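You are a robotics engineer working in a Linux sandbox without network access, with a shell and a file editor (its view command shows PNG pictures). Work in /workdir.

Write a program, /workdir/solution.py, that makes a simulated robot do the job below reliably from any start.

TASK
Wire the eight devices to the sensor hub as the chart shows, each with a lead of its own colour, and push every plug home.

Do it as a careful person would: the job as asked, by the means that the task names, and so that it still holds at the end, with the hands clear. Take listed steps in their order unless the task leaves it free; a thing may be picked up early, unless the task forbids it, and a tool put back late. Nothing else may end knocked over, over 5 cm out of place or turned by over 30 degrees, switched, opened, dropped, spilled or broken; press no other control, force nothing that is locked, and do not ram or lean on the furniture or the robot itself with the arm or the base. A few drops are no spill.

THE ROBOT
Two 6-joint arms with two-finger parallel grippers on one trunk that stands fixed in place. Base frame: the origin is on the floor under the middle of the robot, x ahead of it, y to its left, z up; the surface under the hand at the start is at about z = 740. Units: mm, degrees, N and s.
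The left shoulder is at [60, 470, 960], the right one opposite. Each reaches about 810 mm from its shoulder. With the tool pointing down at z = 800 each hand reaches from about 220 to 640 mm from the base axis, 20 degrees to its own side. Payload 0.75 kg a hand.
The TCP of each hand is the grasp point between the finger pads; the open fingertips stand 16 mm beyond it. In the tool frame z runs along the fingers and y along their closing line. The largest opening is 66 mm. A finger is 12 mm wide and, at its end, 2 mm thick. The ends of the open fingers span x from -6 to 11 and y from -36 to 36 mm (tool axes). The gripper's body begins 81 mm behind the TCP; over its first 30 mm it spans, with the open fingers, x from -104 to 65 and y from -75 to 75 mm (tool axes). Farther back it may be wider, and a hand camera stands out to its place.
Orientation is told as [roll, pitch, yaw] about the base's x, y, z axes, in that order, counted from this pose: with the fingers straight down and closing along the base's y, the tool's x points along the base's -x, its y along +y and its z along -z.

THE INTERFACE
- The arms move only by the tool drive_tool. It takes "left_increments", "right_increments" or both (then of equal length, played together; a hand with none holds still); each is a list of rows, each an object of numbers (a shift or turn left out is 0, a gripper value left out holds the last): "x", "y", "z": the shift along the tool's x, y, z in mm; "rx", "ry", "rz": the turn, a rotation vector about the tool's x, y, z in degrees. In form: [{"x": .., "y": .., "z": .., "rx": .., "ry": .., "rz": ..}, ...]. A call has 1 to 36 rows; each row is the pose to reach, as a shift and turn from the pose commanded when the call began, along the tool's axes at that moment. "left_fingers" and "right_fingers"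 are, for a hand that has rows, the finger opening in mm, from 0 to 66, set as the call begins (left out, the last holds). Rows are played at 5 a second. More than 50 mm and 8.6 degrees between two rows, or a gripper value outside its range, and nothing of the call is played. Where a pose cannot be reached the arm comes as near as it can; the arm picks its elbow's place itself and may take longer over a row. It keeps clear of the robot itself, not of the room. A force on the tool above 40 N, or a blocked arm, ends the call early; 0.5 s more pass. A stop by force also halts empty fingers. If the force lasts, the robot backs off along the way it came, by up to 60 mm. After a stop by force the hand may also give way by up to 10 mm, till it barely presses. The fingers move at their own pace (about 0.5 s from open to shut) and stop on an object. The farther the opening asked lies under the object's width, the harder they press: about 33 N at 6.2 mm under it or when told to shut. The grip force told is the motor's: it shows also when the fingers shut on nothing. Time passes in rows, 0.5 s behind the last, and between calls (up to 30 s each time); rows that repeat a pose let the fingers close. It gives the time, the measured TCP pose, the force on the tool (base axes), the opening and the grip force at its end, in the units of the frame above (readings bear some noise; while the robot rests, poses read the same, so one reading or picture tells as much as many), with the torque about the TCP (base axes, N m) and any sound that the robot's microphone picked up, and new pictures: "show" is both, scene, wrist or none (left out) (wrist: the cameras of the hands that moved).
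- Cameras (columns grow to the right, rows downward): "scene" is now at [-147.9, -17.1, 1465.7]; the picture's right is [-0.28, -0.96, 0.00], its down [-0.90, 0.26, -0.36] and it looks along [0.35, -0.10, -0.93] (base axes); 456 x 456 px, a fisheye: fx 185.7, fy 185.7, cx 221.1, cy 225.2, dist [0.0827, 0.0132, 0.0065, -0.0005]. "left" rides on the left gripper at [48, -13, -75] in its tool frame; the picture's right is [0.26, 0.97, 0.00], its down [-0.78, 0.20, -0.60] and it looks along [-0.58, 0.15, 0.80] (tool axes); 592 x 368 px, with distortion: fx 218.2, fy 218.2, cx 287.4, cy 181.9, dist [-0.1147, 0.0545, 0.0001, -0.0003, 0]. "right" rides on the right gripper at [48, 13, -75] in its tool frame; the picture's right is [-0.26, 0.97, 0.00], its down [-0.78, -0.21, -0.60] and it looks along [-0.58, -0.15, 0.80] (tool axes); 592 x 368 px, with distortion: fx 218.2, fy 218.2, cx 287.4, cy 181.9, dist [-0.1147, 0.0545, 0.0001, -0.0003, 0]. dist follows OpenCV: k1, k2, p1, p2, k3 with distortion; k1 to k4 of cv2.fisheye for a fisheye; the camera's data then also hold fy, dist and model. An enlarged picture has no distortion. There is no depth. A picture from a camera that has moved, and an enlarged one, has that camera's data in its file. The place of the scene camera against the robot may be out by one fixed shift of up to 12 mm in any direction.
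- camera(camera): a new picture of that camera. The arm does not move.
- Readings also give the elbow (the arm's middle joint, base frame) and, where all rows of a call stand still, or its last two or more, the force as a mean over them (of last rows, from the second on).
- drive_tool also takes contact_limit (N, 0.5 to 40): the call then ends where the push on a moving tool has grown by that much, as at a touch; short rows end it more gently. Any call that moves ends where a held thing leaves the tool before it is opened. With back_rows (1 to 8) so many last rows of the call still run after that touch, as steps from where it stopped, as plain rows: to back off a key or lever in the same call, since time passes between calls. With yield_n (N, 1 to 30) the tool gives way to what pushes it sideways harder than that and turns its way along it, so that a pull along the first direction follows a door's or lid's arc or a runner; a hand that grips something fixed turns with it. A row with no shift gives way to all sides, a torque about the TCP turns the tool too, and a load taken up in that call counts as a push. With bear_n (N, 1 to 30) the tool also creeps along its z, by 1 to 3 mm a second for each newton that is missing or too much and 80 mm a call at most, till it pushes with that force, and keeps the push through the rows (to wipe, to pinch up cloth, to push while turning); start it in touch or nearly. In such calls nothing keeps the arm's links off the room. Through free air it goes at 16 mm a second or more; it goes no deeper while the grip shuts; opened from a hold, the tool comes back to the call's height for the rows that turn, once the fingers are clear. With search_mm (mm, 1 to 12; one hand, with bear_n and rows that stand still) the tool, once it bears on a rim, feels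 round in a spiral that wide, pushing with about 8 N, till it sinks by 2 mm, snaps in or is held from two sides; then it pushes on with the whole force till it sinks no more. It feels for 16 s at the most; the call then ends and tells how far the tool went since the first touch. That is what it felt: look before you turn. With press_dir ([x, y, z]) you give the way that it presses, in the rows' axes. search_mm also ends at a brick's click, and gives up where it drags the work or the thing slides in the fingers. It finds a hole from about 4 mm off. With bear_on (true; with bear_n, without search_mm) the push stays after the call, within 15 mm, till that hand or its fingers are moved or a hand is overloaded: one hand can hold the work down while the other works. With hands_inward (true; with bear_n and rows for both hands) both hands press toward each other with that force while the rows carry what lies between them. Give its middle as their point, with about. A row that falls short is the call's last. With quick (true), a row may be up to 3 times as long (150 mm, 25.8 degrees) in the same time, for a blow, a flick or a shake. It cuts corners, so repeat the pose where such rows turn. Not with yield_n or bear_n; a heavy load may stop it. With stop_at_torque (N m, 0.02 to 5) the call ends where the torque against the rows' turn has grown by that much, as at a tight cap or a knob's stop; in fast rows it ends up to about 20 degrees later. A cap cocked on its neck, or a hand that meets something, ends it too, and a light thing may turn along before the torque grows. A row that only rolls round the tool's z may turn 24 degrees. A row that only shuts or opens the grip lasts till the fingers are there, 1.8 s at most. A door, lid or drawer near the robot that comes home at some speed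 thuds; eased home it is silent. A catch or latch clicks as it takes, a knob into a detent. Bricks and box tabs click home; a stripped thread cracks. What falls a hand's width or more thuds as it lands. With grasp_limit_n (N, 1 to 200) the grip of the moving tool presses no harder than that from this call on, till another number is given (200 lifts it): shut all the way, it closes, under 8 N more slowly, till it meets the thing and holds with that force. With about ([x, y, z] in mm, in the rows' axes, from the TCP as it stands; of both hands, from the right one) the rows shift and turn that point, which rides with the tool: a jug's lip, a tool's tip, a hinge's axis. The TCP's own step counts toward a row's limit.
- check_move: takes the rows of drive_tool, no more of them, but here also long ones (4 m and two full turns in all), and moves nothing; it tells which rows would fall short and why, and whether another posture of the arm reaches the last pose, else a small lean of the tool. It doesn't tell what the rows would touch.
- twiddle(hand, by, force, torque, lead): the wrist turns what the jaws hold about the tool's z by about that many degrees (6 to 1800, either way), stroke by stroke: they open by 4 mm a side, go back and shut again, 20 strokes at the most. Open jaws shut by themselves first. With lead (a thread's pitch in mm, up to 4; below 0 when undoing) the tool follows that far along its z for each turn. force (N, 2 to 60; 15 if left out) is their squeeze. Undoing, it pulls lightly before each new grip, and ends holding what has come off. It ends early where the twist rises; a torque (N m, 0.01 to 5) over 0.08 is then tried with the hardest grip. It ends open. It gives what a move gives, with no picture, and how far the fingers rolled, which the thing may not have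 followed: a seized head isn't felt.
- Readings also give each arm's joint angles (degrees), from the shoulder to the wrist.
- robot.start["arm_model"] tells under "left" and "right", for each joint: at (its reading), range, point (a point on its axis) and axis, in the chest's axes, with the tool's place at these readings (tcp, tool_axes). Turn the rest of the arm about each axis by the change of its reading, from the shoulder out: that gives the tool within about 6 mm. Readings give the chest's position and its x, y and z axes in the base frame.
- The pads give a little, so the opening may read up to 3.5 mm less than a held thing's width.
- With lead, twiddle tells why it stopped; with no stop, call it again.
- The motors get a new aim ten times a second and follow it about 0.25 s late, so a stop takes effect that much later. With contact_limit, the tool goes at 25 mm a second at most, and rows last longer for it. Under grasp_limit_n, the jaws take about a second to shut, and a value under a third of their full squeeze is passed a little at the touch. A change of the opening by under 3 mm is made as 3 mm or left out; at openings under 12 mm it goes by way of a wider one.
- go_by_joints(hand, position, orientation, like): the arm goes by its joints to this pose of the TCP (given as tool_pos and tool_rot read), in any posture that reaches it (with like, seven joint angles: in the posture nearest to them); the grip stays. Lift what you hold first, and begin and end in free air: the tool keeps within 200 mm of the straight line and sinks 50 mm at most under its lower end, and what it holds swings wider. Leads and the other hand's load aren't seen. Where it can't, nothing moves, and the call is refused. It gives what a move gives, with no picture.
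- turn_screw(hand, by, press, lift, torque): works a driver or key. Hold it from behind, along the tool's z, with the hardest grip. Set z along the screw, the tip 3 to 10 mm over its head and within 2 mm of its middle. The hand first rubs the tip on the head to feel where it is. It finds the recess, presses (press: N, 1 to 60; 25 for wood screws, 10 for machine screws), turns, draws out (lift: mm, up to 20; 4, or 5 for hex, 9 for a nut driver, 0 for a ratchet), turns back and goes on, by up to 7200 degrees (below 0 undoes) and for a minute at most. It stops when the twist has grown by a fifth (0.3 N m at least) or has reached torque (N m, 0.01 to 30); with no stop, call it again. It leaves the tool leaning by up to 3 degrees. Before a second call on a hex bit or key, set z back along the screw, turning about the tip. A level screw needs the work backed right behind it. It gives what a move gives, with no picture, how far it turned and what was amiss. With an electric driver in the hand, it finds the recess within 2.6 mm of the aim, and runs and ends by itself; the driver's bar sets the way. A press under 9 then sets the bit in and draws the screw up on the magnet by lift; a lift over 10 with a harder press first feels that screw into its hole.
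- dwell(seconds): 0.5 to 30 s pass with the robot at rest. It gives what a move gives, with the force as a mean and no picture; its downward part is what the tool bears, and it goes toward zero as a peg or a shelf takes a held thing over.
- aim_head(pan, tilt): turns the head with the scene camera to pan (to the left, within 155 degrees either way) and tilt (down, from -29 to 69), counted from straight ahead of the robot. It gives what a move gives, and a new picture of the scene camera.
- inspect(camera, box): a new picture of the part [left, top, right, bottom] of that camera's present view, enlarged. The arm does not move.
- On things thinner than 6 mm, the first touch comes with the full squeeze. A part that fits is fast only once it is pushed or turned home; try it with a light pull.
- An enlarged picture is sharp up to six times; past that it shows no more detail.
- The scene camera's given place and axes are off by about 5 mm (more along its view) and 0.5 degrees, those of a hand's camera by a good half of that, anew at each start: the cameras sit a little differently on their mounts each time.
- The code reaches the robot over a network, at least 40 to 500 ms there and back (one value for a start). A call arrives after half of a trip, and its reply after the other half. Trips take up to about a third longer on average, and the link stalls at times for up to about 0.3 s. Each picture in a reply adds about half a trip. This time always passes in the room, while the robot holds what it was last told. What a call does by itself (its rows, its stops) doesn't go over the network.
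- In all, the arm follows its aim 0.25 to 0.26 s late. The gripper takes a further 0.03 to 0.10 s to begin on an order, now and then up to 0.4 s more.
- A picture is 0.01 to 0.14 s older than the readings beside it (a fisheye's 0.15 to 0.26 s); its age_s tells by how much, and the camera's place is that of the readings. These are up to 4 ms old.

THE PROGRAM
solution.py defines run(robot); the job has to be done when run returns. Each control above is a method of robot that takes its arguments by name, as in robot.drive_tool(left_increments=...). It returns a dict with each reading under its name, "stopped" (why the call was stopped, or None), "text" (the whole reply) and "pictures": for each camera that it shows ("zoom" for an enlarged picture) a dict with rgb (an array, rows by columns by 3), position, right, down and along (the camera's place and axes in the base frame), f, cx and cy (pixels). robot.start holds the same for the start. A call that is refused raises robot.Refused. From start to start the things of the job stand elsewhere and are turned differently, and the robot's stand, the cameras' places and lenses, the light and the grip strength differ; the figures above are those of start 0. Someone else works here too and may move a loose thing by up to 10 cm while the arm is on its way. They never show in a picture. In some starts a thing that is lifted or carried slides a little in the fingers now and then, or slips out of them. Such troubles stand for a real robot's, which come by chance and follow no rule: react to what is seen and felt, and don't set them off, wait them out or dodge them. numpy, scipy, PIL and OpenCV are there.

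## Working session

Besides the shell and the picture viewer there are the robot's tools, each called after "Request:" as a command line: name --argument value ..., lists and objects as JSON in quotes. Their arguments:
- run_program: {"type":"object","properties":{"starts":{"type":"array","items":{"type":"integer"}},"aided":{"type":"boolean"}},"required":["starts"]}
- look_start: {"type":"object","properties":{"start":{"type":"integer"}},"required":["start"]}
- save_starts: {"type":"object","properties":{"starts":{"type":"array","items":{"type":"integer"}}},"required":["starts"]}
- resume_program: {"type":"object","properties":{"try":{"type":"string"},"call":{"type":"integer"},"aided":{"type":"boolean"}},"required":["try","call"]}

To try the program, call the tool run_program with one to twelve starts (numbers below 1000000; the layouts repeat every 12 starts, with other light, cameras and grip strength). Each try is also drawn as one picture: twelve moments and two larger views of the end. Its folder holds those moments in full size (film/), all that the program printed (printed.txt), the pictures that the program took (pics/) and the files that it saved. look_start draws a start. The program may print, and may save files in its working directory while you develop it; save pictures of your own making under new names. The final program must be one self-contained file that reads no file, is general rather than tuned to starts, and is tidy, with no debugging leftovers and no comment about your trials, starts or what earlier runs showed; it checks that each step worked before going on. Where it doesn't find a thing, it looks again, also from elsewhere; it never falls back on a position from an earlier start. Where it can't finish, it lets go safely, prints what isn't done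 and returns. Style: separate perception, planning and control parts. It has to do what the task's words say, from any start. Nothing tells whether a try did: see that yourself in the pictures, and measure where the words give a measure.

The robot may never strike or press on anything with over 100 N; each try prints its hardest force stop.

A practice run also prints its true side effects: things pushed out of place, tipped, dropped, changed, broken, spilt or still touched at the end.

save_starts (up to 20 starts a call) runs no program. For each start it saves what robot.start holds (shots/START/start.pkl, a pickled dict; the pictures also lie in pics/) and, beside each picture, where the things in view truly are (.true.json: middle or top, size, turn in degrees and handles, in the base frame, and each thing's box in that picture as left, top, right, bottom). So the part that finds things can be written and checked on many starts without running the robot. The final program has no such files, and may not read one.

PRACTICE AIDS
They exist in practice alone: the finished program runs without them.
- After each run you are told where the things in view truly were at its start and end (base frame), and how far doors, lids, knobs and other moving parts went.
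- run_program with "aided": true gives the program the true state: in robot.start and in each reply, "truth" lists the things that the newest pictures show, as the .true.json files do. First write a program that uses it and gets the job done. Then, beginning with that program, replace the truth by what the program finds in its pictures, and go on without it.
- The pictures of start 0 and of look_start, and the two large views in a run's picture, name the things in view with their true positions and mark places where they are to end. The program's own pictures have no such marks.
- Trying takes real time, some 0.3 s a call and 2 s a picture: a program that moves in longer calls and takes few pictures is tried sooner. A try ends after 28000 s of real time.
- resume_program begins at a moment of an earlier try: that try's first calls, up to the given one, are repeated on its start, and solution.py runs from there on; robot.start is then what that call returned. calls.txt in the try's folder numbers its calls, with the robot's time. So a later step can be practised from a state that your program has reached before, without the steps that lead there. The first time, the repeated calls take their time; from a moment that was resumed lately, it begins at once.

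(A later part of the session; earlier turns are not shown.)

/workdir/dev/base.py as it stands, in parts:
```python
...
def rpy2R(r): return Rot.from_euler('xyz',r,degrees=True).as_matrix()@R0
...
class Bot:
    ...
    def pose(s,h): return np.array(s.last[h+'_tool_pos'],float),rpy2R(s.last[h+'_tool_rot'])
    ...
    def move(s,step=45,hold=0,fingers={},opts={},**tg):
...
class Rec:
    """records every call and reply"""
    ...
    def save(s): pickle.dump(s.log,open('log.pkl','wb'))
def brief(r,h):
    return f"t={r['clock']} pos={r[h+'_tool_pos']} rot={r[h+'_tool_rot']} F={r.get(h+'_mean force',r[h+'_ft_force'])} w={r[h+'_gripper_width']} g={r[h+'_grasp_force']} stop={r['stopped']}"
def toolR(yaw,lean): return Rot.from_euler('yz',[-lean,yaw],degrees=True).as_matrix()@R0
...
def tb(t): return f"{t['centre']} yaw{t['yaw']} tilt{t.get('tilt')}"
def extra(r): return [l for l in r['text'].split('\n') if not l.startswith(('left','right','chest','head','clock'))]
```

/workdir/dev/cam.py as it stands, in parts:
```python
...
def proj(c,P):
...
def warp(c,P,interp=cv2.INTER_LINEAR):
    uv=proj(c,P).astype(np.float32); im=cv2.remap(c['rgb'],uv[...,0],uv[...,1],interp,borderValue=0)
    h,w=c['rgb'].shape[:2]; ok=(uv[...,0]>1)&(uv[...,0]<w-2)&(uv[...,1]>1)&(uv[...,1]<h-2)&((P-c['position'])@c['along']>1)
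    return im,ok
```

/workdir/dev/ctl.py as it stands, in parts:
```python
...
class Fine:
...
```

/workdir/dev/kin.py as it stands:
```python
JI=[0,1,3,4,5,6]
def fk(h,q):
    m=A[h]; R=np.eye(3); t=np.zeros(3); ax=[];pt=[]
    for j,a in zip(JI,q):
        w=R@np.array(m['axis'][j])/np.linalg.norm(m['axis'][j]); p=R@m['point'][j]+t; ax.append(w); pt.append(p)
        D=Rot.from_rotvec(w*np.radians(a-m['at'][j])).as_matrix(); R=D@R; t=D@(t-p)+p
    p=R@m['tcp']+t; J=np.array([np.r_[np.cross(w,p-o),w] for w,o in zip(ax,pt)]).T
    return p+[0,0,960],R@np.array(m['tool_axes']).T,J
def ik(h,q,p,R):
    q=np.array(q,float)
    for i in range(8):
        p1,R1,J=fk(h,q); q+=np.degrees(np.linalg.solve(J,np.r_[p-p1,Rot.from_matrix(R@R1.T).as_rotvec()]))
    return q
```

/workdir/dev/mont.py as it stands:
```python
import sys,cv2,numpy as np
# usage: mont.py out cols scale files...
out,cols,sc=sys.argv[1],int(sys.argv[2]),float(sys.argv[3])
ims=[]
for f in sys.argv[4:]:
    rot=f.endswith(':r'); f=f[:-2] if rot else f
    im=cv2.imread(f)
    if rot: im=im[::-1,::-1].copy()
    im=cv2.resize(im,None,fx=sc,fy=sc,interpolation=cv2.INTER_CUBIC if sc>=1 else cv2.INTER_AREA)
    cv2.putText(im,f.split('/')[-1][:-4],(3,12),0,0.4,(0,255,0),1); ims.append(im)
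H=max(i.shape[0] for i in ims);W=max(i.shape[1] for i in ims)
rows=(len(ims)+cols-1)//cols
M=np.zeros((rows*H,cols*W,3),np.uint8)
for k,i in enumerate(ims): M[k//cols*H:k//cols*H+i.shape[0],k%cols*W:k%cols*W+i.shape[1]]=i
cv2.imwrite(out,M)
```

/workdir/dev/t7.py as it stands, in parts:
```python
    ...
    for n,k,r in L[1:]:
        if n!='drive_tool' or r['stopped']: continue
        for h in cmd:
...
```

View /tmp/m.png

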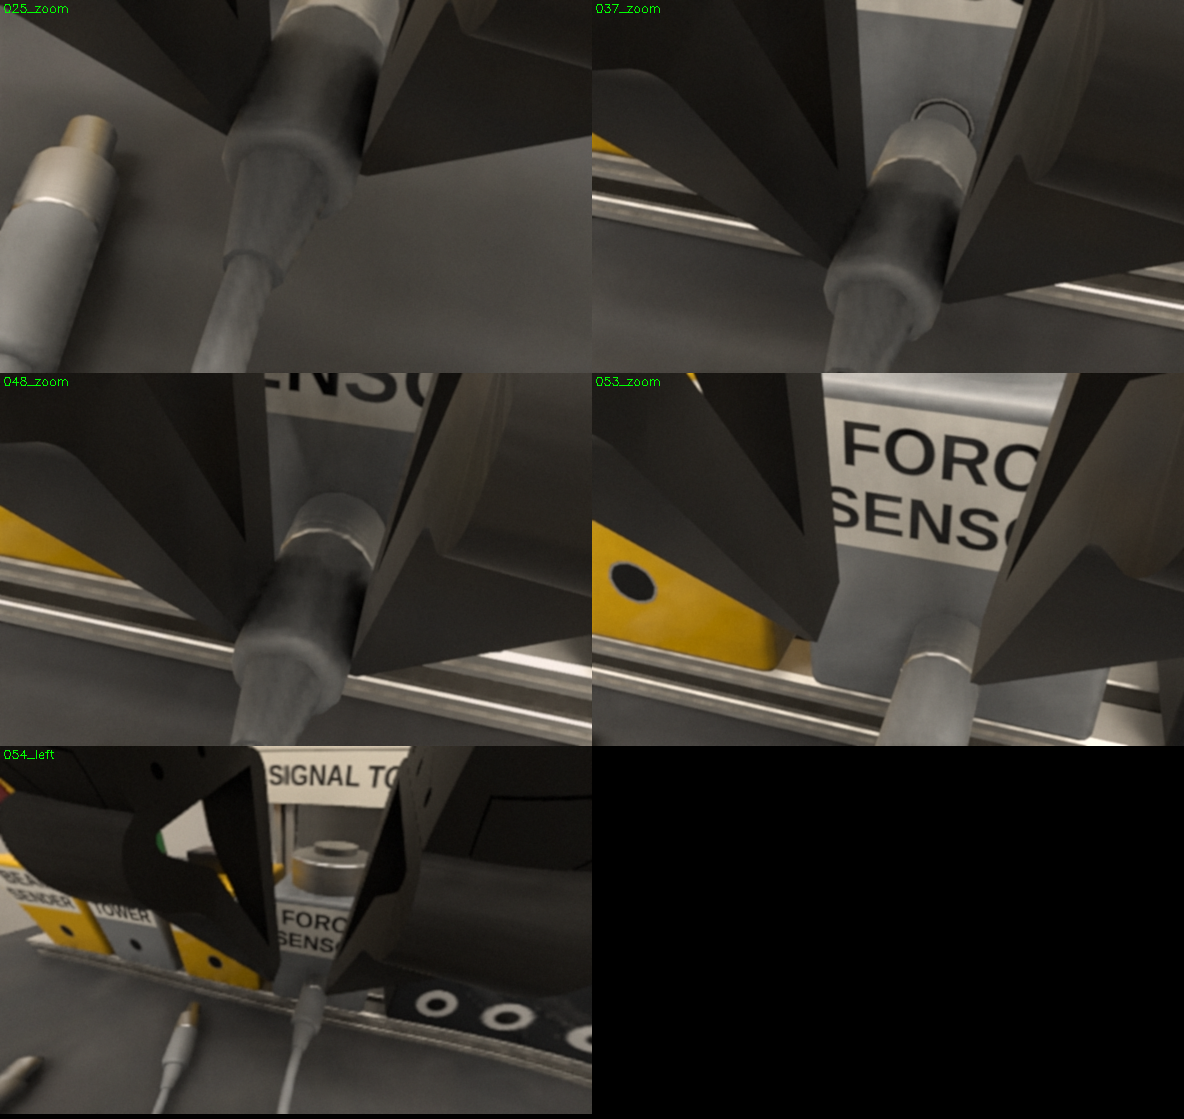

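```bash
cd /workdir; cat > dev/e1.py <<'EOF'
def run(robot):
    global A
    A=pickle.load(open('/workdir/shots/0/start.pkl','rb'))['arm_model']
    robot=Rec(robot); b=Bot(robot); h='left'; f=open('out.txt','w'); c=Fine(b,h)
    R=toolR(1,20); b.cmd[h]=(np.array([460.,205,810]),toolR(0,20))
    b.cmd['right']=b.pose('right')
    b.move(right=([200,-470,1000],toolR(0,0)))
    robot.aim_head(pan=15,tilt=55)
    def say(s=''):
        r=b.last; z=robot.inspect(camera='scene',box=[110,130,290,310])
        ps=sorted([t for t in z['truth'] if 'grey plug' in t['name']],key=lambda t:-t['centre'][1])[:4]
        print(s,r[h+'_tool_pos'],r[h+'_ft_force'],[tb(t) for t in ps],extra(r),file=f,flush=True)
    say()
    for p,yaw in(([505,205,810],0),([505,100,810],0),([505,0,810],0),([505,-30,810],0),([505,150,810],0),([505,350,810],0),([400,350,810],0),([400,350,1000],0)):
        b.move(left=(p,toolR(yaw,20)),step=15,hold=2); say(p)
    robot.save()
EOF
cat dev/base.py dev/kin.py dev/ctl.py dev/e1.py > solution.py
```

```text
(no output)
```

Request:
resume_program --try "007_start0" --call 19 --aided true

```text
start 0: the program ran to its end; ended at 60 s after 19 calls; force stops 2, the hardest at 40 N; side effects: io plugb is still touched; picture: runs/013_start0/film.png
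truly, at the start (base frame, mm): yellow lead middle [328.0, 282.0, 743.0]; yellow plug middle [436.0, 346.0, 747.0], turned -70.0 degrees; yellow plug middle [452.0, 303.0, 747.0], turned -70.0 degrees; grey lead middle [332.0, 206.0, 743.0]; grey plug middle [452.0, 251.0, 747.0], turned -80.0 degrees; grey plug middle [460.0, 206.0, 747.0], turned -80.0 degrees; yellow lead middle [291.0, 91.0, 743.0]; yellow plug middle [413.0, 134.0, 747.0], turned -81.0 degrees; yellow plug middle [421.0, 89.0, 747.0], turned -81.0 degrees; grey lead middle [371.0, 56.0, 744.0]; grey lead middle [292.0, -121.0, 743.0]; grey plug middle [408.0, -67.0, 747.0], turned -73.0 degrees; grey plug middle [420.0, -111.0, 747.0], turned -80.0 degrees; yellow lead middle [339.0, -184.0, 743.0]; yellow plug middle [467.0, -152.0, 747.0], turned -85.0 degrees; yellow plug middle [465.0, -197.0, 747.0], turned -86.0 degrees
truly, at the end (base frame, mm): yellow lead middle [327.0, 290.0, 743.0]; yellow plug middle [436.0, 347.0, 747.0], turned -70.0 degrees; yellow plug middle [445.0, 333.0, 748.0], turned -65.0 degrees; grey lead middle [335.0, 348.0, 861.0]; grey plug middle [457.0, 274.0, 747.0], turned 49.0 degrees; grey plug middle [395.0, 385.0, 1008.0], turned -90.0 degrees; yellow lead middle [293.0, 89.0, 743.0]; yellow plug middle [417.0, 119.0, 747.0], turned -87.0 degrees; yellow plug middle [421.0, 89.0, 747.0], turned -81.0 degrees; grey lead middle [372.0, 56.0, 744.0]; grey plug middle [496.0, 29.0, 747.0], turned -112.0 degrees; grey plug middle [478.0, -11.0, 747.0], turned -114.0 degrees; grey lead middle [292.0, -121.0, 743.0]; grey plug middle [408.0, -67.0, 747.0], turned -73.0 degrees; grey plug middle [420.0, -111.0, 747.0], turned -80.0 degrees; yellow lead middle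 [339.0, -184.0, 743.0]
```

```bash
cd /workdir; cat runs/013_start0/out.txt; python3 dev/mont.py /tmp/m.png 3 1 $(ls runs/013_start0/pics/*zoom.png | tail -9)
```

```text
 [454.7, 205.9, 800.3] [-0.9, 0.4, -5.5] ['[456.0, 249.0, 747.0] yaw-80.0 tilt91', '[464.0, 207.0, 788.0] yaw-91.0 tilt88', '[494.0, 31.0, 747.0] yaw-111.0 tilt91', '[478.0, -11.0, 747.0] yaw-114.0 tilt91'] []
[505, 205, 810] [500.6, 205.0, 810.2] [-10.5, 6.7, 2.1] ['[474.0, 255.0, 748.0] yaw-80.0 tilt91', '[509.0, 206.0, 797.0] yaw-91.0 tilt89', '[494.0, 31.0, 747.0] yaw-111.0 tilt91', '[478.0, -11.0, 747.0] yaw-114.0 tilt91'] []
[505, 100, 810] [503.7, 103.7, 811.0] [-9.5, 9.2, 2.0] ['[485.0, 259.0, 747.0] yaw-68.0 tilt91', '[513.0, 106.0, 798.0] yaw-90.0 tilt90', '[494.0, 31.0, 747.0] yaw-111.0 tilt91', '[478.0, -11.0, 747.0] yaw-114.0 tilt91'] []
[505, 0, 810] [508.5, -2.1, 842.8] [-4.7, 5.9, 4.2] ['[485.0, 262.0, 747.0] yaw-41.0 tilt91', '[495.0, 31.0, 747.0] yaw-111.0 tilt91', '[514.0, 4.0, 812.0] yaw-89.0 tilt91', '[478.0, -11.0, 747.0] yaw-114.0 tilt91'] ['stops so far: 1, the hardest at 40 N', 'stopped in row 9 (left hand): the force on the tool passed its limit at 40 N (the readings are from after the stop); the commanded pose is now the measured one']
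[505, -30, 810] [512.8, -11.8, 893.2] [-10.1, 10.2, 6.8] ['[479.0, 254.0, 747.0] yaw-30.0 tilt91', '[496.0, 29.0, 747.0] yaw-112.0 tilt91', '[518.0, -5.0, 878.0] yaw-89.0 tilt94', '[478.0, -11.0, 747.0] yaw-114.0 tilt91'] ['stops so far: 2, the hardest at 40 N', 'stopped in row 2 (left hand): the force on the tool passed its limit at 40 N (the readings are from after the stop); the commanded pose is now the measured one']
[505, 150, 810] [511.0, 169.8, 857.0] [10.5, -9.4, -3.5] ['[499.0, 244.0, 748.0] yaw-57.0 tilt91', '[520.0, 170.0, 843.0] yaw-91.0 tilt92', '[496.0, 29.0, 747.0] yaw-112.0 tilt91', '[478.0, -11.0, 747.0] yaw-114.0 tilt91'] ['stops so far: 2, the hardest at 40 N']
[505, 350, 810] [510.9, 366.7, 842.7] [10.1, -2.8, -4.2] ['[516.0, 363.0, 828.0] yaw-91.0 tilt90', '[513.0, 215.0, 747.0] yaw-121.0 tilt91', '[496.0, 29.0, 747.0] yaw-112.0 tilt91', '[478.0, -11.0, 747.0] yaw-114.0 tilt91'] ['stops so far: 2, the hardest at 40 N']
[400, 350, 810] [407.8, 367.8, 838.9] [9.3, -1.6, -2.3] ['[414.0, 365.0, 824.0] yaw-92.0 tilt91', '[494.0, 229.0, 747.0] yaw-111.0 tilt91', '[496.0, 29.0, 747.0] yaw-112.0 tilt91', '[478.0, -11.0, 747.0] yaw-114.0 tilt91'] ['stops so far: 2, the hardest at 40 N']
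[400, 350, 1000] [387.6, 383.7, 1022.2] [-1.0, -2.5, -6.6] ['[395.0, 385.0, 1007.0] yaw-90.0 tilt91', '[457.0, 274.0, 748.0] yaw49.0 tilt90', '[496.0, 29.0, 747.0] yaw-112.0 tilt91', '[478.0, -11.0, 747.0] yaw-114.0 tilt91'] ['stops so far: 2, the hardest at 40 N']
```

View /tmp/m.png

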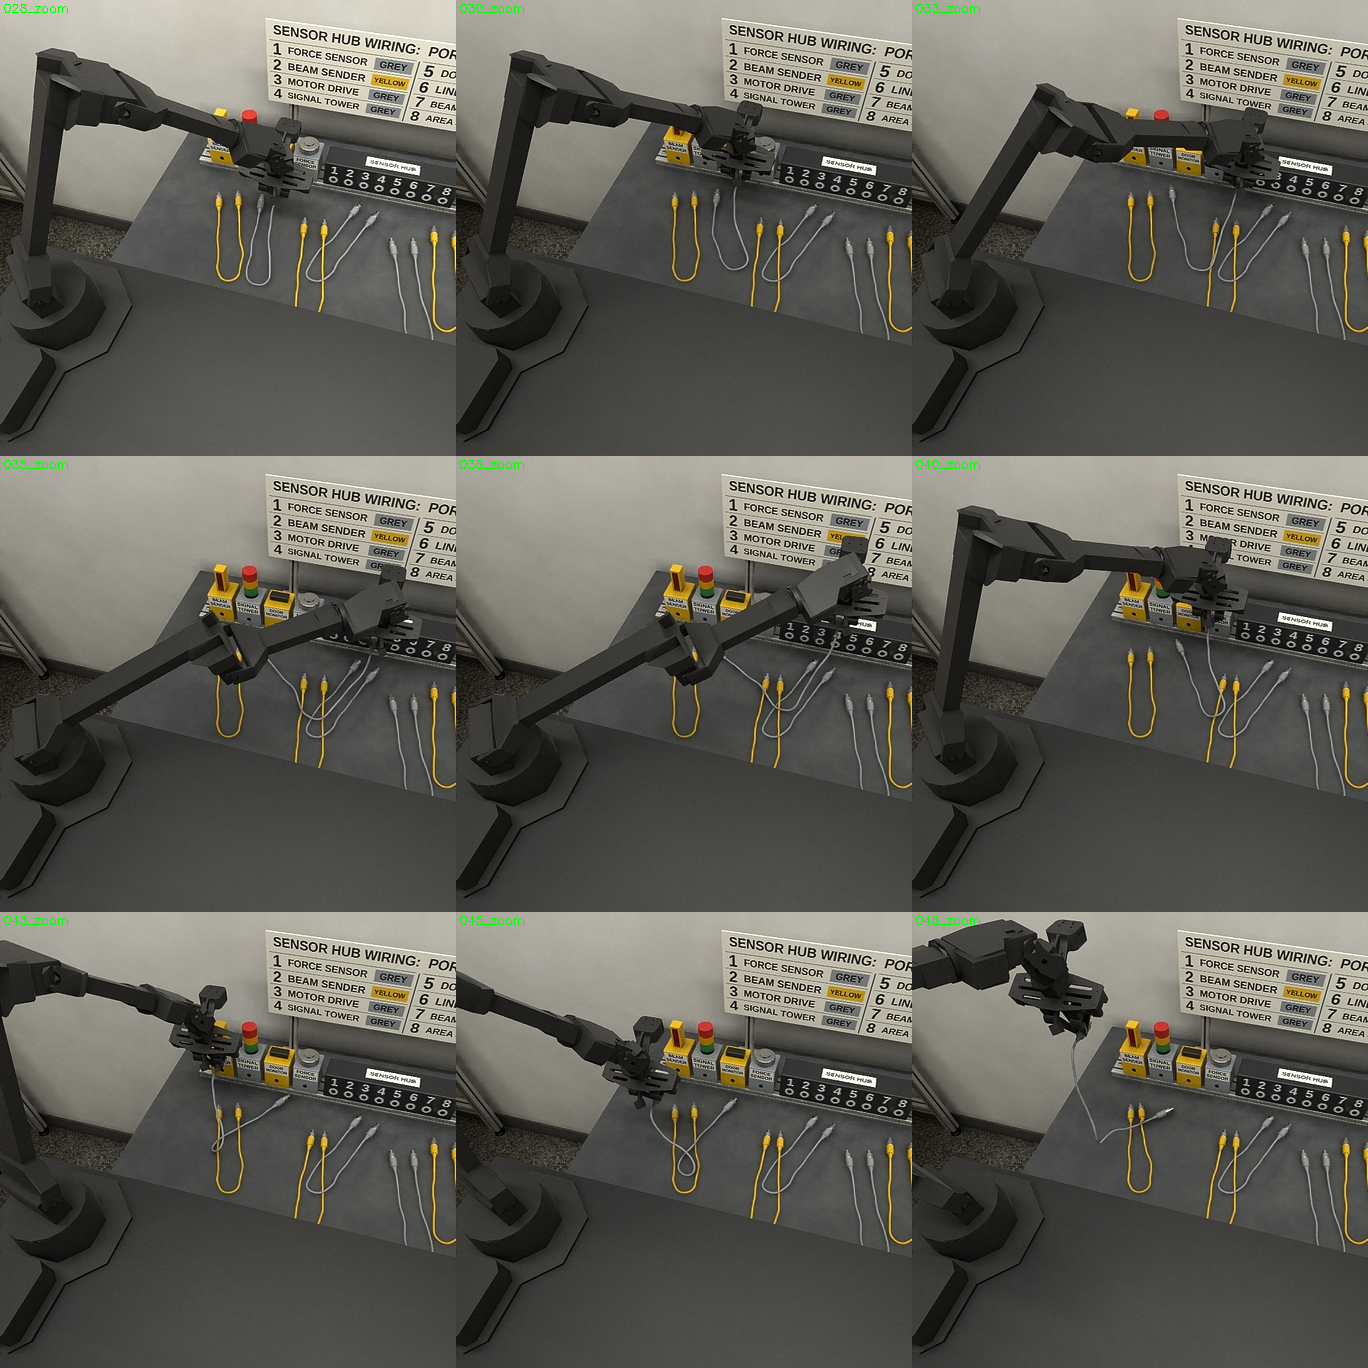

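```bash
cd /workdir; python3 -c "
import pickle,numpy as np
A=pickle.load(open('shots/0/start.pkl','rb'))['arm_model']
for h in A:
  print(h)
  for k,v in A[h].items(): print('  ',k,v)
"
cat > dev/e1.py <<'EOF'
def run(robot):
    robot=Rec(robot); b=Bot(robot); h='left'
    b.move(right=([200,-470,1000],toolR(0,0)))
    r=robot.aim_head(pan=20,tilt=35); c=r['pictures']['scene']; C=np.array(c['position'])
    def shot(size=100):
        c=robot.camera(camera='scene')['pictures']['scene']; p,R=b.pose(h); u=proj(c,p-R[:,2]*60)
        robot.inspect(camera='scene',box=[int(u[0]-size/2),int(u[1]-size/2),int(u[0]+size/2),int(u[1]+size/2)])
    P=np.array([330,150,1100.]); d=P-C; az=np.degrees(np.arctan2(d[1],d[0])); el=np.degrees(np.arctan2(-d[2],np.hypot(*d[:2]))); print(az,el,C)
    b.move(left=(P,toolR(az,-el)),fingers={h:15},hold=4); shot()
    b.move(left=(P,toolR(az,-el)),fingers={h:66},hold=4); shot()
    b.move(left=(P,toolR(az,-el)@Rot.from_euler('z',90,degrees=True).as_matrix()),fingers={h:15},hold=4); shot()
    print(brief(b.last,h))
    robot.save()
EOF
cat dev/base.py dev/cam.py dev/e1.py > solution.py
```

```text
left
   at [50.95, 11.73, 0.0, 77.71, 0.03, 91.88, 50.68]
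   range [[-175.0, 175.0], [-104.0, 70.0], [0.0, 0.0], [2.0, 178.0], [-175.0, 175.0], [-105.0, 126.0], [-175.0, 175.0]]
   point [[60.0, 470.0, -48.1], [60.0, 470.0, 0.0], [60.0, 470.0, 0.0], [135.2, 377.3, 281.6], [261.1, 222.0, 283.6], [324.1, 144.4, 284.6], [322.6, 146.2, 179.8]]
   axis [[0.0, 0.0, -1.0], [0.7766, 0.63, 0.0], [0.0, 0.0, 0.0], [0.7766, 0.63, 0.0], [-0.6299, 0.7766, -0.0098], [0.7766, 0.63, -0.0005], [0.0148, -0.0176, 0.9997]]
   slides [False, False, False, False, False, False, False]
   tcp [321.2, 147.9, 84.9]
   tool_axes [[-0.9999, 0.0038, 0.0141], [0.0041, 0.9998, 0.0175], [-0.0141, 0.0176, -0.9997]]
right
   at [51.94, 16.65, 0.0, 79.75, -0.03, 84.8, 51.67]
   range [[-175.0, 175.0], [-104.0, 70.0], [0.0, 0.0], [2.0, 178.0], [-175.0, 175.0], [-105.0, 126.0], [-175.0, 175.0]]
   point [[60.0, -470.0, -48.0], [60.0, -470.0, 0.0], [60.0, -470.0, 0.0], [148.2, -357.4, 270.4], [270.7, -200.9, 248.1], [332.0, -122.7, 236.9], [330.6, -124.4, 132.2]]
   axis [[0.0, 0.0, 1.0], [-0.7874, 0.6165, 0.0], [0.0, 0.0, 0.0], [-0.7874, 0.6165, 0.0], [0.6126, 0.7825, -0.1115], [-0.7874, 0.6164, -0.0006], [-0.0125, -0.0169, -0.9998]]
   slides [False, False, False, False, False, False, False]
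   tcp [329.5, -126.1, 37.2]
   tool_axes [[-0.9999, -0.004, 0.0118], [-0.0042, 0.9998, -0.0169], [-0.0117, -0.0169, -0.9998]]
```

Request:
run_program --starts '[0]'

```text
start 0: the program ran to its end; ended at 18 s after 11 calls; force stops 0; side effects: none; picture: runs/014_start0/film.png
truly, at the start (base frame, mm): yellow lead middle [328.0, 282.0, 743.0]; yellow plug middle [436.0, 346.0, 747.0], turned -70.0 degrees; yellow plug middle [452.0, 303.0, 747.0], turned -70.0 degrees; grey lead middle [332.0, 206.0, 743.0]; grey plug middle [452.0, 251.0, 747.0], turned -80.0 degrees; grey plug middle [460.0, 206.0, 747.0], turned -80.0 degrees; yellow lead middle [291.0, 91.0, 743.0]; yellow plug middle [413.0, 134.0, 747.0], turned -81.0 degrees; yellow plug middle [421.0, 89.0, 747.0], turned -81.0 degrees; grey lead middle [371.0, 56.0, 744.0]; grey lead middle [292.0, -121.0, 743.0]; grey plug middle [408.0, -67.0, 747.0], turned -73.0 degrees; grey plug middle [420.0, -111.0, 747.0], turned -80.0 degrees; yellow lead middle [339.0, -184.0, 743.0]; yellow plug middle [467.0, -152.0, 747.0], turned -85.0 degrees; yellow plug middle [465.0, -197.0, 747.0], turned -86.0 degrees
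truly, at the end (base frame, mm): yellow lead middle [328.0, 282.0, 743.0]; yellow plug middle [436.0, 346.0, 747.0], turned -70.0 degrees; yellow plug middle [452.0, 303.0, 747.0], turned -70.0 degrees; grey lead middle [332.0, 206.0, 743.0]; grey plug middle [452.0, 251.0, 747.0], turned -80.0 degrees; grey plug middle [460.0, 206.0, 747.0], turned -80.0 degrees; yellow lead middle [291.0, 91.0, 743.0]; yellow plug middle [413.0, 134.0, 747.0], turned -81.0 degrees; yellow plug middle [421.0, 89.0, 747.0], turned -81.0 degrees; grey lead middle [371.0, 56.0, 744.0]; grey lead middle [292.0, -121.0, 743.0]; grey plug middle [408.0, -67.0, 747.0], turned -73.0 degrees; grey plug middle [420.0, -111.0, 747.0], turned -80.0 degrees; yellow lead middle [339.0, -184.0, 743.0]; yellow plug middle [467.0, -152.0, 747.0], turned -85.0 degrees; yellow plug middle [465.0, -197.0, 747.0], turned -86.0 degrees
14.622983301010963 42.24269114475151 [-112.3   34.6 1515.1]
t=16.3 pos=[330.2, 149.8, 1101.1] rot=[-42.4, 0.2, -75.2] F=[-6.16, 3.82, -2.67] w=14.6 g=0.1 stop=None
```

```bash
cd /workdir; cat > /tmp/g.py <<'EOF'
import sys; sys.path.insert(0,'dev')
from cam import *; from base import *
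L=pickle.load(open('runs/014_start0/log.pkl','rb')); out=[]
for k,(n,a,r) in enumerate(L):
    if n=='drive_tool': last=r
    if n=='inspect':
        c=r['pictures']['zoom']; p=np.array(last['left_tool_pos']); R=rpy2R(last['left_tool_rot'])
        ax=R[:,1] if len(out)<2 else R[:,0]
        V,U=np.meshgrid(np.arange(-210,40,1/3),np.arange(-125,125,1/3)[:],indexing='ij')
        im,ok=warp(c,p+U[...,None]*ax+V[...,None]*R[:,2],cv2.INTER_CUBIC); im=(255*(im/255.)**.55).astype(np.uint8)[...,::-1].copy()
        for v in range(-200,40,20):
            im[(v+210)*3,::6]=(0,255,0); cv2.putText(im,str(v),(0,(v+210)*3),0,.35,(0,0,255))
        for u in range(-120,125,20): im[::6,(u+125)*3]=(0,255,0); cv2.putText(im,str(u),((u+125)*3,745),0,.35,(0,0,255))
        out.append(im)
cv2.imwrite('/tmp/m.png',np.hstack(out))
EOF
python3 /tmp/g.py
```

```text
(no output)
```

View /tmp/m.png

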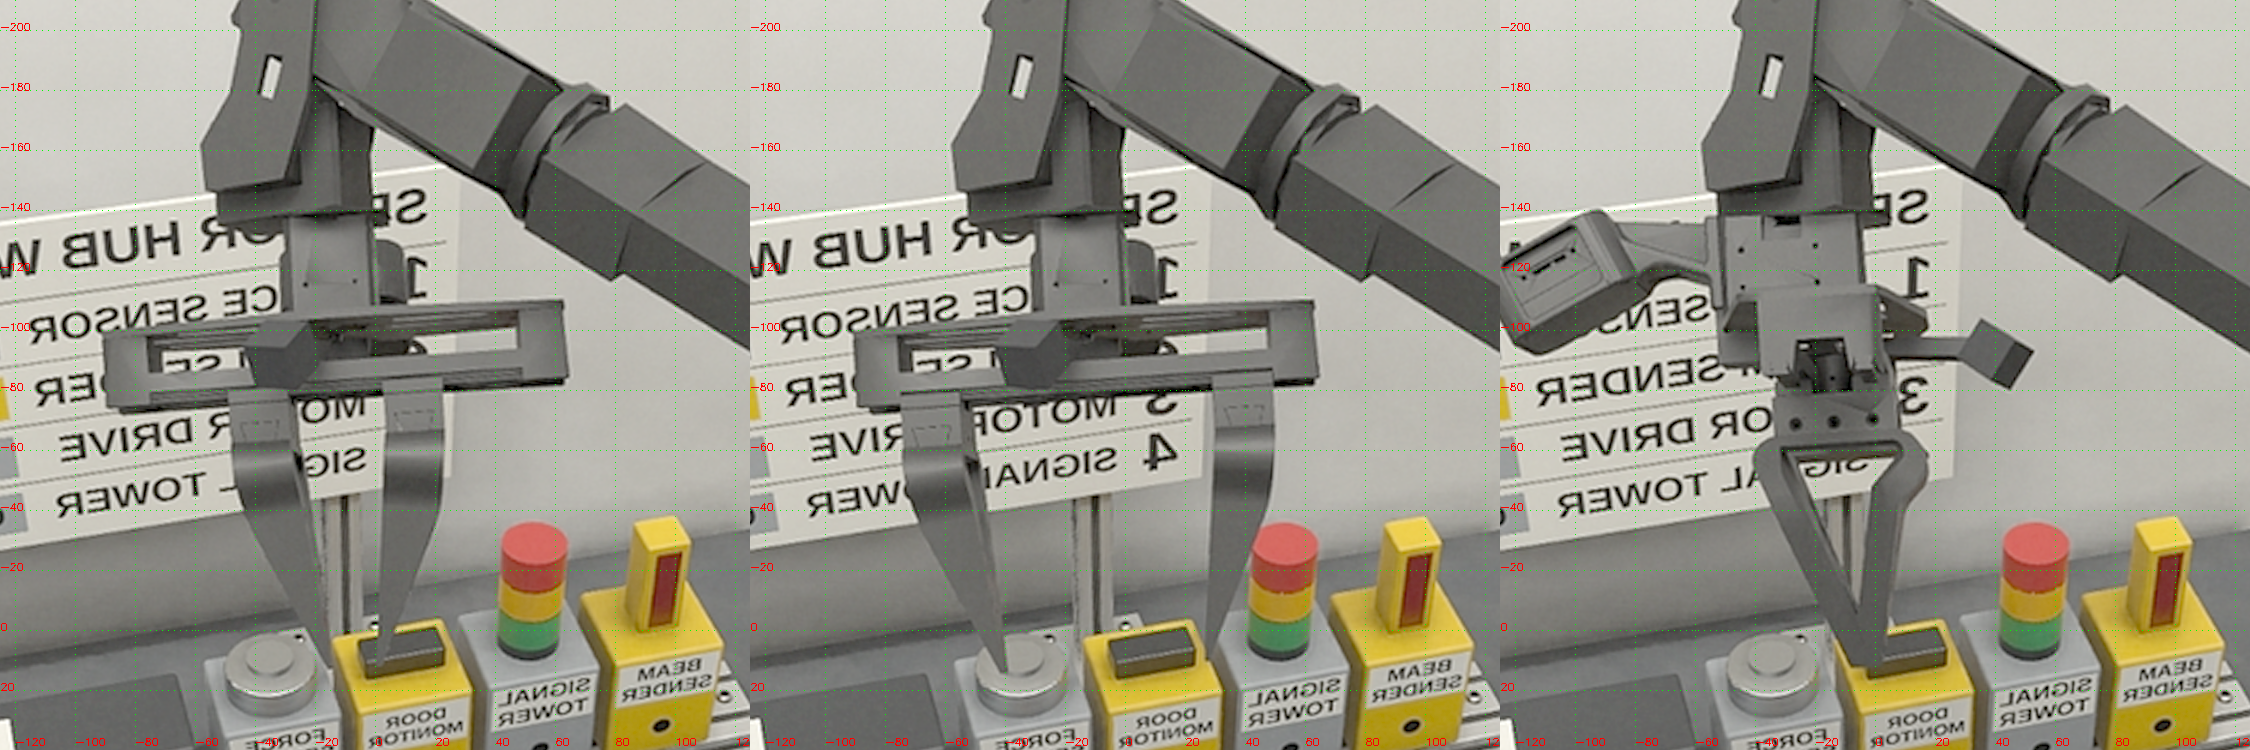

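```bash
cd /workdir; cat > /tmp/g.py <<'EOF'
import sys; sys.path.insert(0,'dev')
from base import *
exec(open('dev/kin.py').read())
np.set_printoptions(suppress=True,linewidth=200)
A=pickle.load(open('shots/0/start.pkl','rb'))['arm_model']
def ik2(h,p,R):
    q=np.array(A[h]['at'])[JI]
    for i in range(100):
        p1,R1,J=fk(h,q); d=np.degrees(np.linalg.solve(J,np.r_[p-p1,Rot.from_matrix(R@R1.T).as_rotvec()])); q+=d*min(1,5/abs(d).max())
        if abs(d).max()<1e-3: return q
tau=np.array([.3,3.4,2.,.05,.1,.05])
def ev(h,y,lean,roll):
    R=Rot.from_euler('x',roll,degrees=True).as_matrix()@toolR(0,lean)
    p=np.array([528-8.,y,782])-R[:,2]*0+Rot.from_euler('x',roll,degrees=True).apply([0,0,10]); q=ik2(h,p,R)
    if q is None: return None
    J=fk(h,q)[2].copy(); dq=np.linalg.solve(J,[1,0,0,0,0,0]); J[:3]/=1000
    F=np.linalg.solve(J.T,tau*np.sign(dq))[:3]
    return q.round(0),round(np.linalg.norm(p-200*R[:,2]-[60,470*(1 if h=='left' else -1),960])),F.round(0),round(np.linalg.norm(F+[18,0,0])),np.degrees(dq).round(2)
for h,y,opts in(('left',375,[(25,0)]),('left',305,[(25,0)]),('left',165,[(20,0),(25,0)]),('left',60,[(25,0),(25,-15),(20,-20)]),('left',-12,[(25,-25),(20,-30),(15,-35)]),('left',-48,[(25,-30),(25,-35),(20,-35),(15,-40),(20,-40)]),('right',-48,[(25,0),(25,15)]),('right',24,[(25,30),(20,35)]),('right',-84,[(25,0),(20,10)]),('right',-435,[(25,0)])):
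    for o in opts: print(h,y,o,ev(h,y,*o))
T={}
for s in range(12):
    L=pickle.load(open(f'runs/004_start{s}/log.pkl','rb')); T={}
    for r in L:
        for t in r.get('truth',[]):
            if 'plug' in t['name']: T[tuple(t['centre'])]=t
    print(s,' '.join(f"{t['name'][0]}({t['centre'][0]:.0f},{t['centre'][1]:.0f},{(t['yaw']+180)%180-90:.0f})" for t in sorted(T.values(),key=lambda t:-t['centre'][1]) if -140<t['centre'][1]<140))
EOF
python3 /tmp/g.py
```

```text
left 375 (25, 0) (array([ 14.,  27., 112., -20.,  18.,  32.]), 388, array([16., -3., -8.]), 35, array([-0.04,  0.12, -0.24,  0.17,  0.1 , -0.2 ]))
left 305 (25, 0) (array([ 24.,  30., 106., -26.,  23.,  46.]), 410, array([16., -6., -7.]), 35, array([-0.06,  0.12, -0.24,  0.16,  0.09, -0.22]))
left 165 (20, 0) (array([ 38.,  42.,  81., -18.,  42.,  50.]), 497, array([ 18., -13.,  -6.]), 38, array([-0.07,  0.13, -0.26,  0.07,  0.1 , -0.14]))
left 165 (25, 0) (array([ 39.,  41.,  85., -26.,  37.,  58.]), 484, array([ 17., -13.,  -6.]), 37, array([-0.07,  0.12, -0.24,  0.1 ,  0.08, -0.18]))
left 60 (25, 0) (array([ 47.,  54.,  58., -23.,  53.,  59.]), 556, array([ 22., -23.,  -5.]), 46, array([-0.08,  0.16, -0.32,  0.07,  0.12, -0.16]))
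left 60 (25, -15) (array([ 44.,  48.,  73., -13.,  32.,  57.]), 521, array([ 18., -16.,  -6.]), 40, array([-0.08,  0.13, -0.27,  0.11,  0.12, -0.18]))
left 60 (20, -20) (array([41., 47., 73.,  2., 32., 43.]), 520, array([ 19., -15.,  -6.]), 40, array([-0.07,  0.14, -0.28,  0.06,  0.14, -0.11]))
left -12 (25, -25) (array([47., 55., 61., -5., 30., 56.]), 549, array([ 21., -21.,  -6.]), 44, array([-0.08,  0.15, -0.31,  0.11,  0.15, -0.17]))
left -12 (20, -30) (array([44., 55., 62., 12., 29., 41.]), 548, array([ 21., -19.,  -6.]), 44, array([-0.07,  0.16, -0.32,  0.02,  0.17, -0.07]))
left -12 (15, -35) (array([42., 55., 62., 28., 31., 27.]), 548, array([ 22., -19.,  -7.]), 45, array([-0.07,  0.16, -0.33, -0.07,  0.18,  0.05]))
left -48 (25, -30) (array([48., 59., 53., -2., 29., 56.]), 565, array([ 23., -25.,  -7.]), 49, array([-0.08,  0.17, -0.35,  0.11,  0.18, -0.15]))
left -48 (25, -35) (array([47., 58., 58.,  6., 22., 50.]), 555, array([ 21., -22.,  -7.]), 46, array([-0.08,  0.16, -0.32,  0.09,  0.17, -0.13]))
left -48 (20, -35) (array([46., 59., 54., 16., 28., 41.]), 563, array([ 24., -23.,  -7.]), 48, array([-0.07,  0.18, -0.36, -0.  ,  0.19, -0.03]))
left -48 (15, -40) (array([43., 60., 54., 33., 30., 26.]), 563, array([ 25., -23.,  -7.]), 49, array([-0.07,  0.18, -0.37, -0.11,  0.2 ,  0.1 ]))
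left -48 (20, -40) (array([45., 58., 59., 29., 23., 30.]), 554, array([ 22., -21.,  -7.]), 46, array([-0.07,  0.16, -0.33, -0.09,  0.18,  0.06]))
right -48 (25, 0) (array([ 48.,  57.,  53., -23.,  55.,  59.]), 565, array([23., 25., -5.]), 49, array([-0.08,  0.17, -0.35,  0.07,  0.13, -0.16]))
right -48 (25, 15) (array([ 45.,  49.,  70., -13.,  34.,  57.]), 529, array([19., 17., -6.]), 41, array([-0.08,  0.14, -0.28,  0.11,  0.12, -0.17]))
right 24 (25, 30) (array([47., 55., 62.,  1., 25., 53.]), 548, array([20., 20., -7.]), 44, array([-0.08,  0.15, -0.3 ,  0.11,  0.16, -0.16]))
right 24 (20, 35) (array([44., 55., 62., 21., 25., 35.]), 546, array([21., 19., -7.]), 44, array([-0.07,  0.15, -0.31, -0.03,  0.17, -0.01]))
right -84 (25, 0) (array([ 46.,  50.,  66., -24.,  48.,  59.]), 539, array([19., 19., -5.]), 42, array([-0.08,  0.14, -0.29,  0.07,  0.1 , -0.16]))
right -84 (20, 10) (array([42., 48., 70., -9., 41., 50.]), 527, array([19., 16., -5.]), 41, array([-0.07,  0.14, -0.28,  0.07,  0.13, -0.13]))
right -435 (25, 0) (array([  5.,  26., 114.,  -9.,  15.,  13.]), 377, array([16.,  0., -8.]), 35, array([-0.01,  0.12, -0.24,  0.09,  0.12, -0.1 ]))
0 y(413,134,9) y(421,89,9) g(494,31,-21) g(478,-11,-24) g(408,-67,17) g(420,-111,10)
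1 y(487,132,1) g(460,82,4) g(463,36,4) g(449,-82,8) g(442,-113,12)
2 y(393,116,-37) g(471,98,32) g(495,59,32) g(428,-74,16) g(437,-109,23)
3 y(475,126,-13) g(459,23,-10) g(451,-22,-10) g(413,-70,-12) g(404,-115,-12)
4 y(413,106,-18) g(404,43,-19) g(389,-1,-19) g(476,-9,-3) g(474,-55,-3)
5 y(458,120,-10) g(400,31,17) g(402,-16,11) g(459,-71,-15) g(448,-116,-14)
6 g(402,62,-28) g(390,15,-25) g(464,-5,12) g(474,-50,12)
7 y(485,135,-1) y(479,93,7) g(494,29,-17) g(484,-8,-15) g(471,-56,-9) g(464,-102,-9)
8 y(398,115,-15) g(482,65,-33) g(457,25,-33) g(401,-31,-12) g(391,-76,-12) y(478,-103,12)
9 y(421,105,19) g(496,101,-12) g(486,56,-13) g(442,-76,26) g(462,-117,26)
10 y(417,139,-6) y(413,94,-6) g(428,45,-18) g(414,1,-18) g(393,-58,8) g(399,-104,8)
11 y(476,133,-21) y(460,90,-21) g(430,26,-10) g(422,-19,-10) g(396,-71,16) g(437,-110,16)
```

```bash
cd /workdir; cat > dev/e1.py <<'EOF'
def run(robot):
    t0=time.time()
    robot=Rec(robot); b=Bot(robot)
    b.move(left=([200,470,1000],toolR(0,0)),right=([200,-470,1000],toolR(0,0)),hold=2)
    robot.aim_head(pan=0,tilt=50)
    for box in([120,120,330,330],[140,150,230,240],[215,150,305,240],[140,205,230,295],[215,205,305,295],[180,125,280,225]): robot.inspect(camera='scene',box=box)
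    def P(s,x,y,z,yaw,lean,roll): return ([x,s*y-20,z],Rot.from_euler('x',-s*roll,degrees=True).as_matrix()@toolR(s*yaw,lean))
    b.move(left=P(1,400,380,900,0,20,0),right=P(-1,400,380,900,0,20,0))
    S=[(450,380,850,0,22,0),(420,300,830,25,22,0),(470,240,840,-25,25,0),(490,180,830,0,25,0),(400,120,820,0,22,0),(470,90,840,0,25,15),(480,10,840,0,25,33),(410,30,830,-15,28,0),(490,330,830,0,22,0),(440,200,900,0,25,20)]
    for k in range(len(S)):
        b.move(left=P(1,*S[k]),right=P(-1,*S[(k+4)%len(S)]),hold=3,opts=dict(show='wrist'))
    robot.save(); print(t0,time.time())
EOF
cat dev/base.py dev/cam.py dev/e1.py > solution.py
```

```text
(no output)
```

Request:
run_program --starts '[13,14,15,16]'

```text
start 13: the program ran to its end; ended at 31 s after 19 calls; force stops 0; side effects: none; picture: runs/015_start13/film.png
truly, at the start (base frame, mm): yellow lead middle [373.0, 335.0, 743.0]; yellow plug middle [487.0, 389.0, 747.0], turned -75.0 degrees; yellow plug middle [498.0, 344.0, 747.0], turned -75.0 degrees; grey lead middle [298.0, 233.0, 743.0]; grey plug middle [414.0, 287.0, 747.0], turned -75.0 degrees; grey plug middle [425.0, 242.0, 747.0], turned -75.0 degrees; yellow lead middle [359.0, 153.0, 743.0]; yellow plug middle [486.0, 178.0, 747.0], turned -89.0 degrees; yellow plug middle [487.0, 132.0, 747.0], turned -89.0 degrees; grey lead middle [338.0, 51.0, 743.0]; grey plug middle [460.0, 82.0, 747.0], turned -86.0 degrees; grey lead middle [321.0, -113.0, 744.0]; grey plug middle [449.0, -82.0, 747.0], turned -82.0 degrees; grey plug middle [442.0, -113.0, 747.0], turned -78.0 degrees; yellow lead middle [293.0, -160.0, 744.0]; yellow plug middle [413.0, -192.0, 747.0], turned -116.0 degrees
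truly, at the end (base frame, mm): yellow lead middle [373.0, 335.0, 743.0]; yellow plug middle [487.0, 389.0, 747.0], turned -75.0 degrees; yellow plug middle [498.0, 344.0, 747.0], turned -75.0 degrees; grey lead middle [298.0, 233.0, 743.0]; grey plug middle [414.0, 287.0, 747.0], turned -75.0 degrees; grey plug middle [425.0, 242.0, 747.0], turned -75.0 degrees; yellow lead middle [359.0, 153.0, 743.0]; yellow plug middle [486.0, 178.0, 747.0], turned -89.0 degrees; yellow plug middle [487.0, 132.0, 747.0], turned -89.0 degrees; grey lead middle [338.0, 51.0, 743.0]; grey plug middle [460.0, 82.0, 747.0], turned -86.0 degrees; grey plug middle [463.0, 36.0, 747.0], turned -86.0 degrees; grey lead middle [321.0, -113.0, 744.0]; grey plug middle [449.0, -82.0, 747.0], turned -82.0 degrees; grey plug middle [442.0, -113.0, 747.0], turned -78.0 degrees; yellow lead middle [293.0, -160.0, 744.0]
1798062015.8327293 1798062064.5328686

start 14: the program ran to its end; ended at 33 s after 19 calls; force stops 0; side effects: none; picture: runs/015_start14/film.png
truly, at the start (base frame, mm): yellow lead middle [354.0, 316.0, 743.0]; yellow plug middle [472.0, 359.0, 747.0], turned -81.0 degrees; yellow plug middle [479.0, 313.0, 747.0], turned -80.0 degrees; grey lead middle [291.0, 185.0, 746.0]; grey plug middle [393.0, 267.0, 747.0], turned -60.0 degrees; grey plug middle [414.0, 218.0, 748.0], turned -62.0 degrees; yellow lead middle [303.0, 210.0, 745.0]; yellow plug middle [421.0, 159.0, 747.0], turned -119.0 degrees; yellow plug middle [393.0, 116.0, 747.0], turned -127.0 degrees; grey lead middle [379.0, 12.0, 743.0]; grey plug middle [471.0, 98.0, 747.0], turned -58.0 degrees; grey lead middle [315.0, -135.0, 743.0]; grey plug middle [428.0, -74.0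, 747.0], turned -74.0 degrees; grey plug middle [437.0, -109.0, 747.0], turned -67.0 degrees; yellow lead middle [298.0, -206.0, 744.0]; yellow plug middle [428.0, -198.0, 747.0], turned -91.0 degrees
truly, at the end (base frame, mm): yellow lead middle [354.0, 316.0, 743.0]; yellow plug middle [472.0, 359.0, 747.0], turned -81.0 degrees; yellow plug middle [479.0, 313.0, 747.0], turned -80.0 degrees; grey lead middle [291.0, 185.0, 746.0]; grey plug middle [393.0, 267.0, 747.0], turned -60.0 degrees; grey plug middle [414.0, 218.0, 748.0], turned -62.0 degrees; yellow lead middle [303.0, 210.0, 745.0]; yellow plug middle [421.0, 159.0, 747.0], turned -119.0 degrees; yellow plug middle [393.0, 116.0, 747.0], turned -127.0 degrees; grey lead middle [379.0, 12.0, 743.0]; grey plug middle [471.0, 98.0, 747.0], turned -58.0 degrees; grey plug middle [495.0, 59.0, 747.0], turned -58.0 degrees; grey lead middle [315.0, -135.0, 743.0]; grey plug middle [428.0, -74.0, 747.0], turned -74.0 degrees; grey plug middle [437.0, -109.0, 747.0], turned -67.0 degrees; yellow lead middle [298.0, -206.0, 744.0]
1798062015.996443 1798062066.7806838

start 15: the program ran to its end; ended at 34 s after 19 calls; force stops 0; side effects: none; picture: runs/015_start15/film.png
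truly, at the start (base frame, mm): yellow lead middle [373.0, 443.0, 743.0]; grey lead middle [363.0, 272.0, 743.0]; grey plug middle [487.0, 302.0, 747.0], turned -86.0 degrees; grey plug middle [489.0, 257.0, 747.0], turned -87.0 degrees; yellow lead middle [351.0, 176.0, 743.0]; yellow plug middle [475.0, 173.0, 747.0], turned -110.0 degrees; yellow plug middle [475.0, 126.0, 747.0], turned -103.0 degrees; grey lead middle [333.0, 22.0, 743.0]; grey plug middle [459.0, 23.0, 747.0], turned -100.0 degrees; grey plug middle [451.0, -22.0, 747.0], turned -100.0 degrees; grey lead middle [286.0, -65.0, 743.0]; grey plug middle [413.0, -70.0, 747.0], turned -102.0 degrees; grey plug middle [404.0, -115.0, 747.0], turned -102.0 degrees; yellow lead middle [358.0, -180.0, 744.0]; yellow plug middle [489.0, -160.0, 747.0], turned -91.0 degrees; yellow plug middle [481.0, -201.0, 747.0], turned -89.0 degrees
truly, at the end (base frame, mm): yellow lead middle [373.0, 443.0, 743.0]; yellow plug middle [486.0, 389.0, 747.0], turned -126.0 degrees; yellow plug middle [460.0, 352.0, 747.0], turned -126.0 degrees; grey lead middle [363.0, 272.0, 743.0]; grey plug middle [487.0, 302.0, 747.0], turned -86.0 degrees; grey plug middle [489.0, 257.0, 747.0], turned -87.0 degrees; yellow lead middle [351.0, 176.0, 743.0]; yellow plug middle [475.0, 173.0, 747.0], turned -110.0 degrees; yellow plug middle [475.0, 126.0, 747.0], turned -103.0 degrees; grey lead middle [333.0, 22.0, 743.0]; grey plug middle [459.0, 23.0, 747.0], turned -100.0 degrees; grey plug middle [451.0, -22.0, 747.0], turned -100.0 degrees; grey lead middle [286.0, -65.0, 743.0]; grey plug middle [413.0, -70.0, 747.0], turned -102.0 degrees; yellow lead middle [358.0, -180.0, 744.0]; yellow plug middle [489.0, -160.0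, 747.0], turned -91.0 degrees
1798062015.631114 1798062066.4909072

start 16: the program ran to its end; ended at 32 s after 19 calls; force stops 0; side effects: none; picture: runs/015_start16/film.png
truly, at the start (base frame, mm): yellow lead middle [322.0, 289.0, 743.0]; yellow plug middle [431.0, 350.0, 747.0], turned -71.0 degrees; yellow plug middle [446.0, 306.0, 747.0], turned -71.0 degrees; grey lead middle [325.0, 264.0, 748.0]; grey plug middle [444.0, 272.0, 748.0], turned 101.0 degrees; grey plug middle [449.0, 234.0, 747.0], turned 73.0 degrees; yellow lead middle [296.0, 163.0, 743.0]; yellow plug middle [422.0, 145.0, 747.0], turned -108.0 degrees; yellow plug middle [413.0, 106.0, 747.0], turned -108.0 degrees; grey lead middle [279.0, 60.0, 743.0]; grey plug middle [404.0, 43.0, 747.0], turned -109.0 degrees; grey plug middle [389.0, -1.0, 747.0], turned -109.0 degrees; grey lead middle [351.0, -42.0, 743.0]; grey plug middle [476.0, -9.0, 747.0], turned -93.0 degrees; grey plug middle [474.0, -55.0, 747.0], turned -93.0 degrees; yellow lead middle [330.0, -122.0, 743.0]
truly, at the end (base frame, mm): yellow lead middle [322.0, 289.0, 743.0]; yellow plug middle [431.0, 350.0, 747.0], turned -71.0 degrees; yellow plug middle [446.0, 306.0, 747.0], turned -71.0 degrees; grey lead middle [325.0, 264.0, 748.0]; grey plug middle [444.0, 272.0, 748.0], turned 101.0 degrees; grey plug middle [449.0, 234.0, 747.0], turned 73.0 degrees; yellow lead middle [296.0, 163.0, 743.0]; yellow plug middle [422.0, 145.0, 747.0], turned -108.0 degrees; yellow plug middle [413.0, 106.0, 747.0], turned -108.0 degrees; grey lead middle [279.0, 60.0, 743.0]; grey plug middle [404.0, 43.0, 747.0], turned -109.0 degrees; grey plug middle [389.0, -1.0, 747.0], turned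 -109.0 degrees; grey lead middle [351.0, -42.0, 743.0]; grey plug middle [476.0, -9.0, 747.0], turned -93.0 degrees; grey plug middle [474.0, -55.0, 747.0], turned -93.0 degrees; yellow lead middle [330.0, -122.0, 743.0]
1798062013.7227817 1798062064.9678695
```

```bash
cd /workdir; ls runs | tail -4; cat runs/015*/printed.txt
```

```text
015_start13
015_start14
015_start15
015_start16
1798062015.8327293 1798062064.5328686
1798062015.996443 1798062066.7806838
1798062015.631114 1798062066.4909072
1798062013.7227817 1798062064.9678695
```

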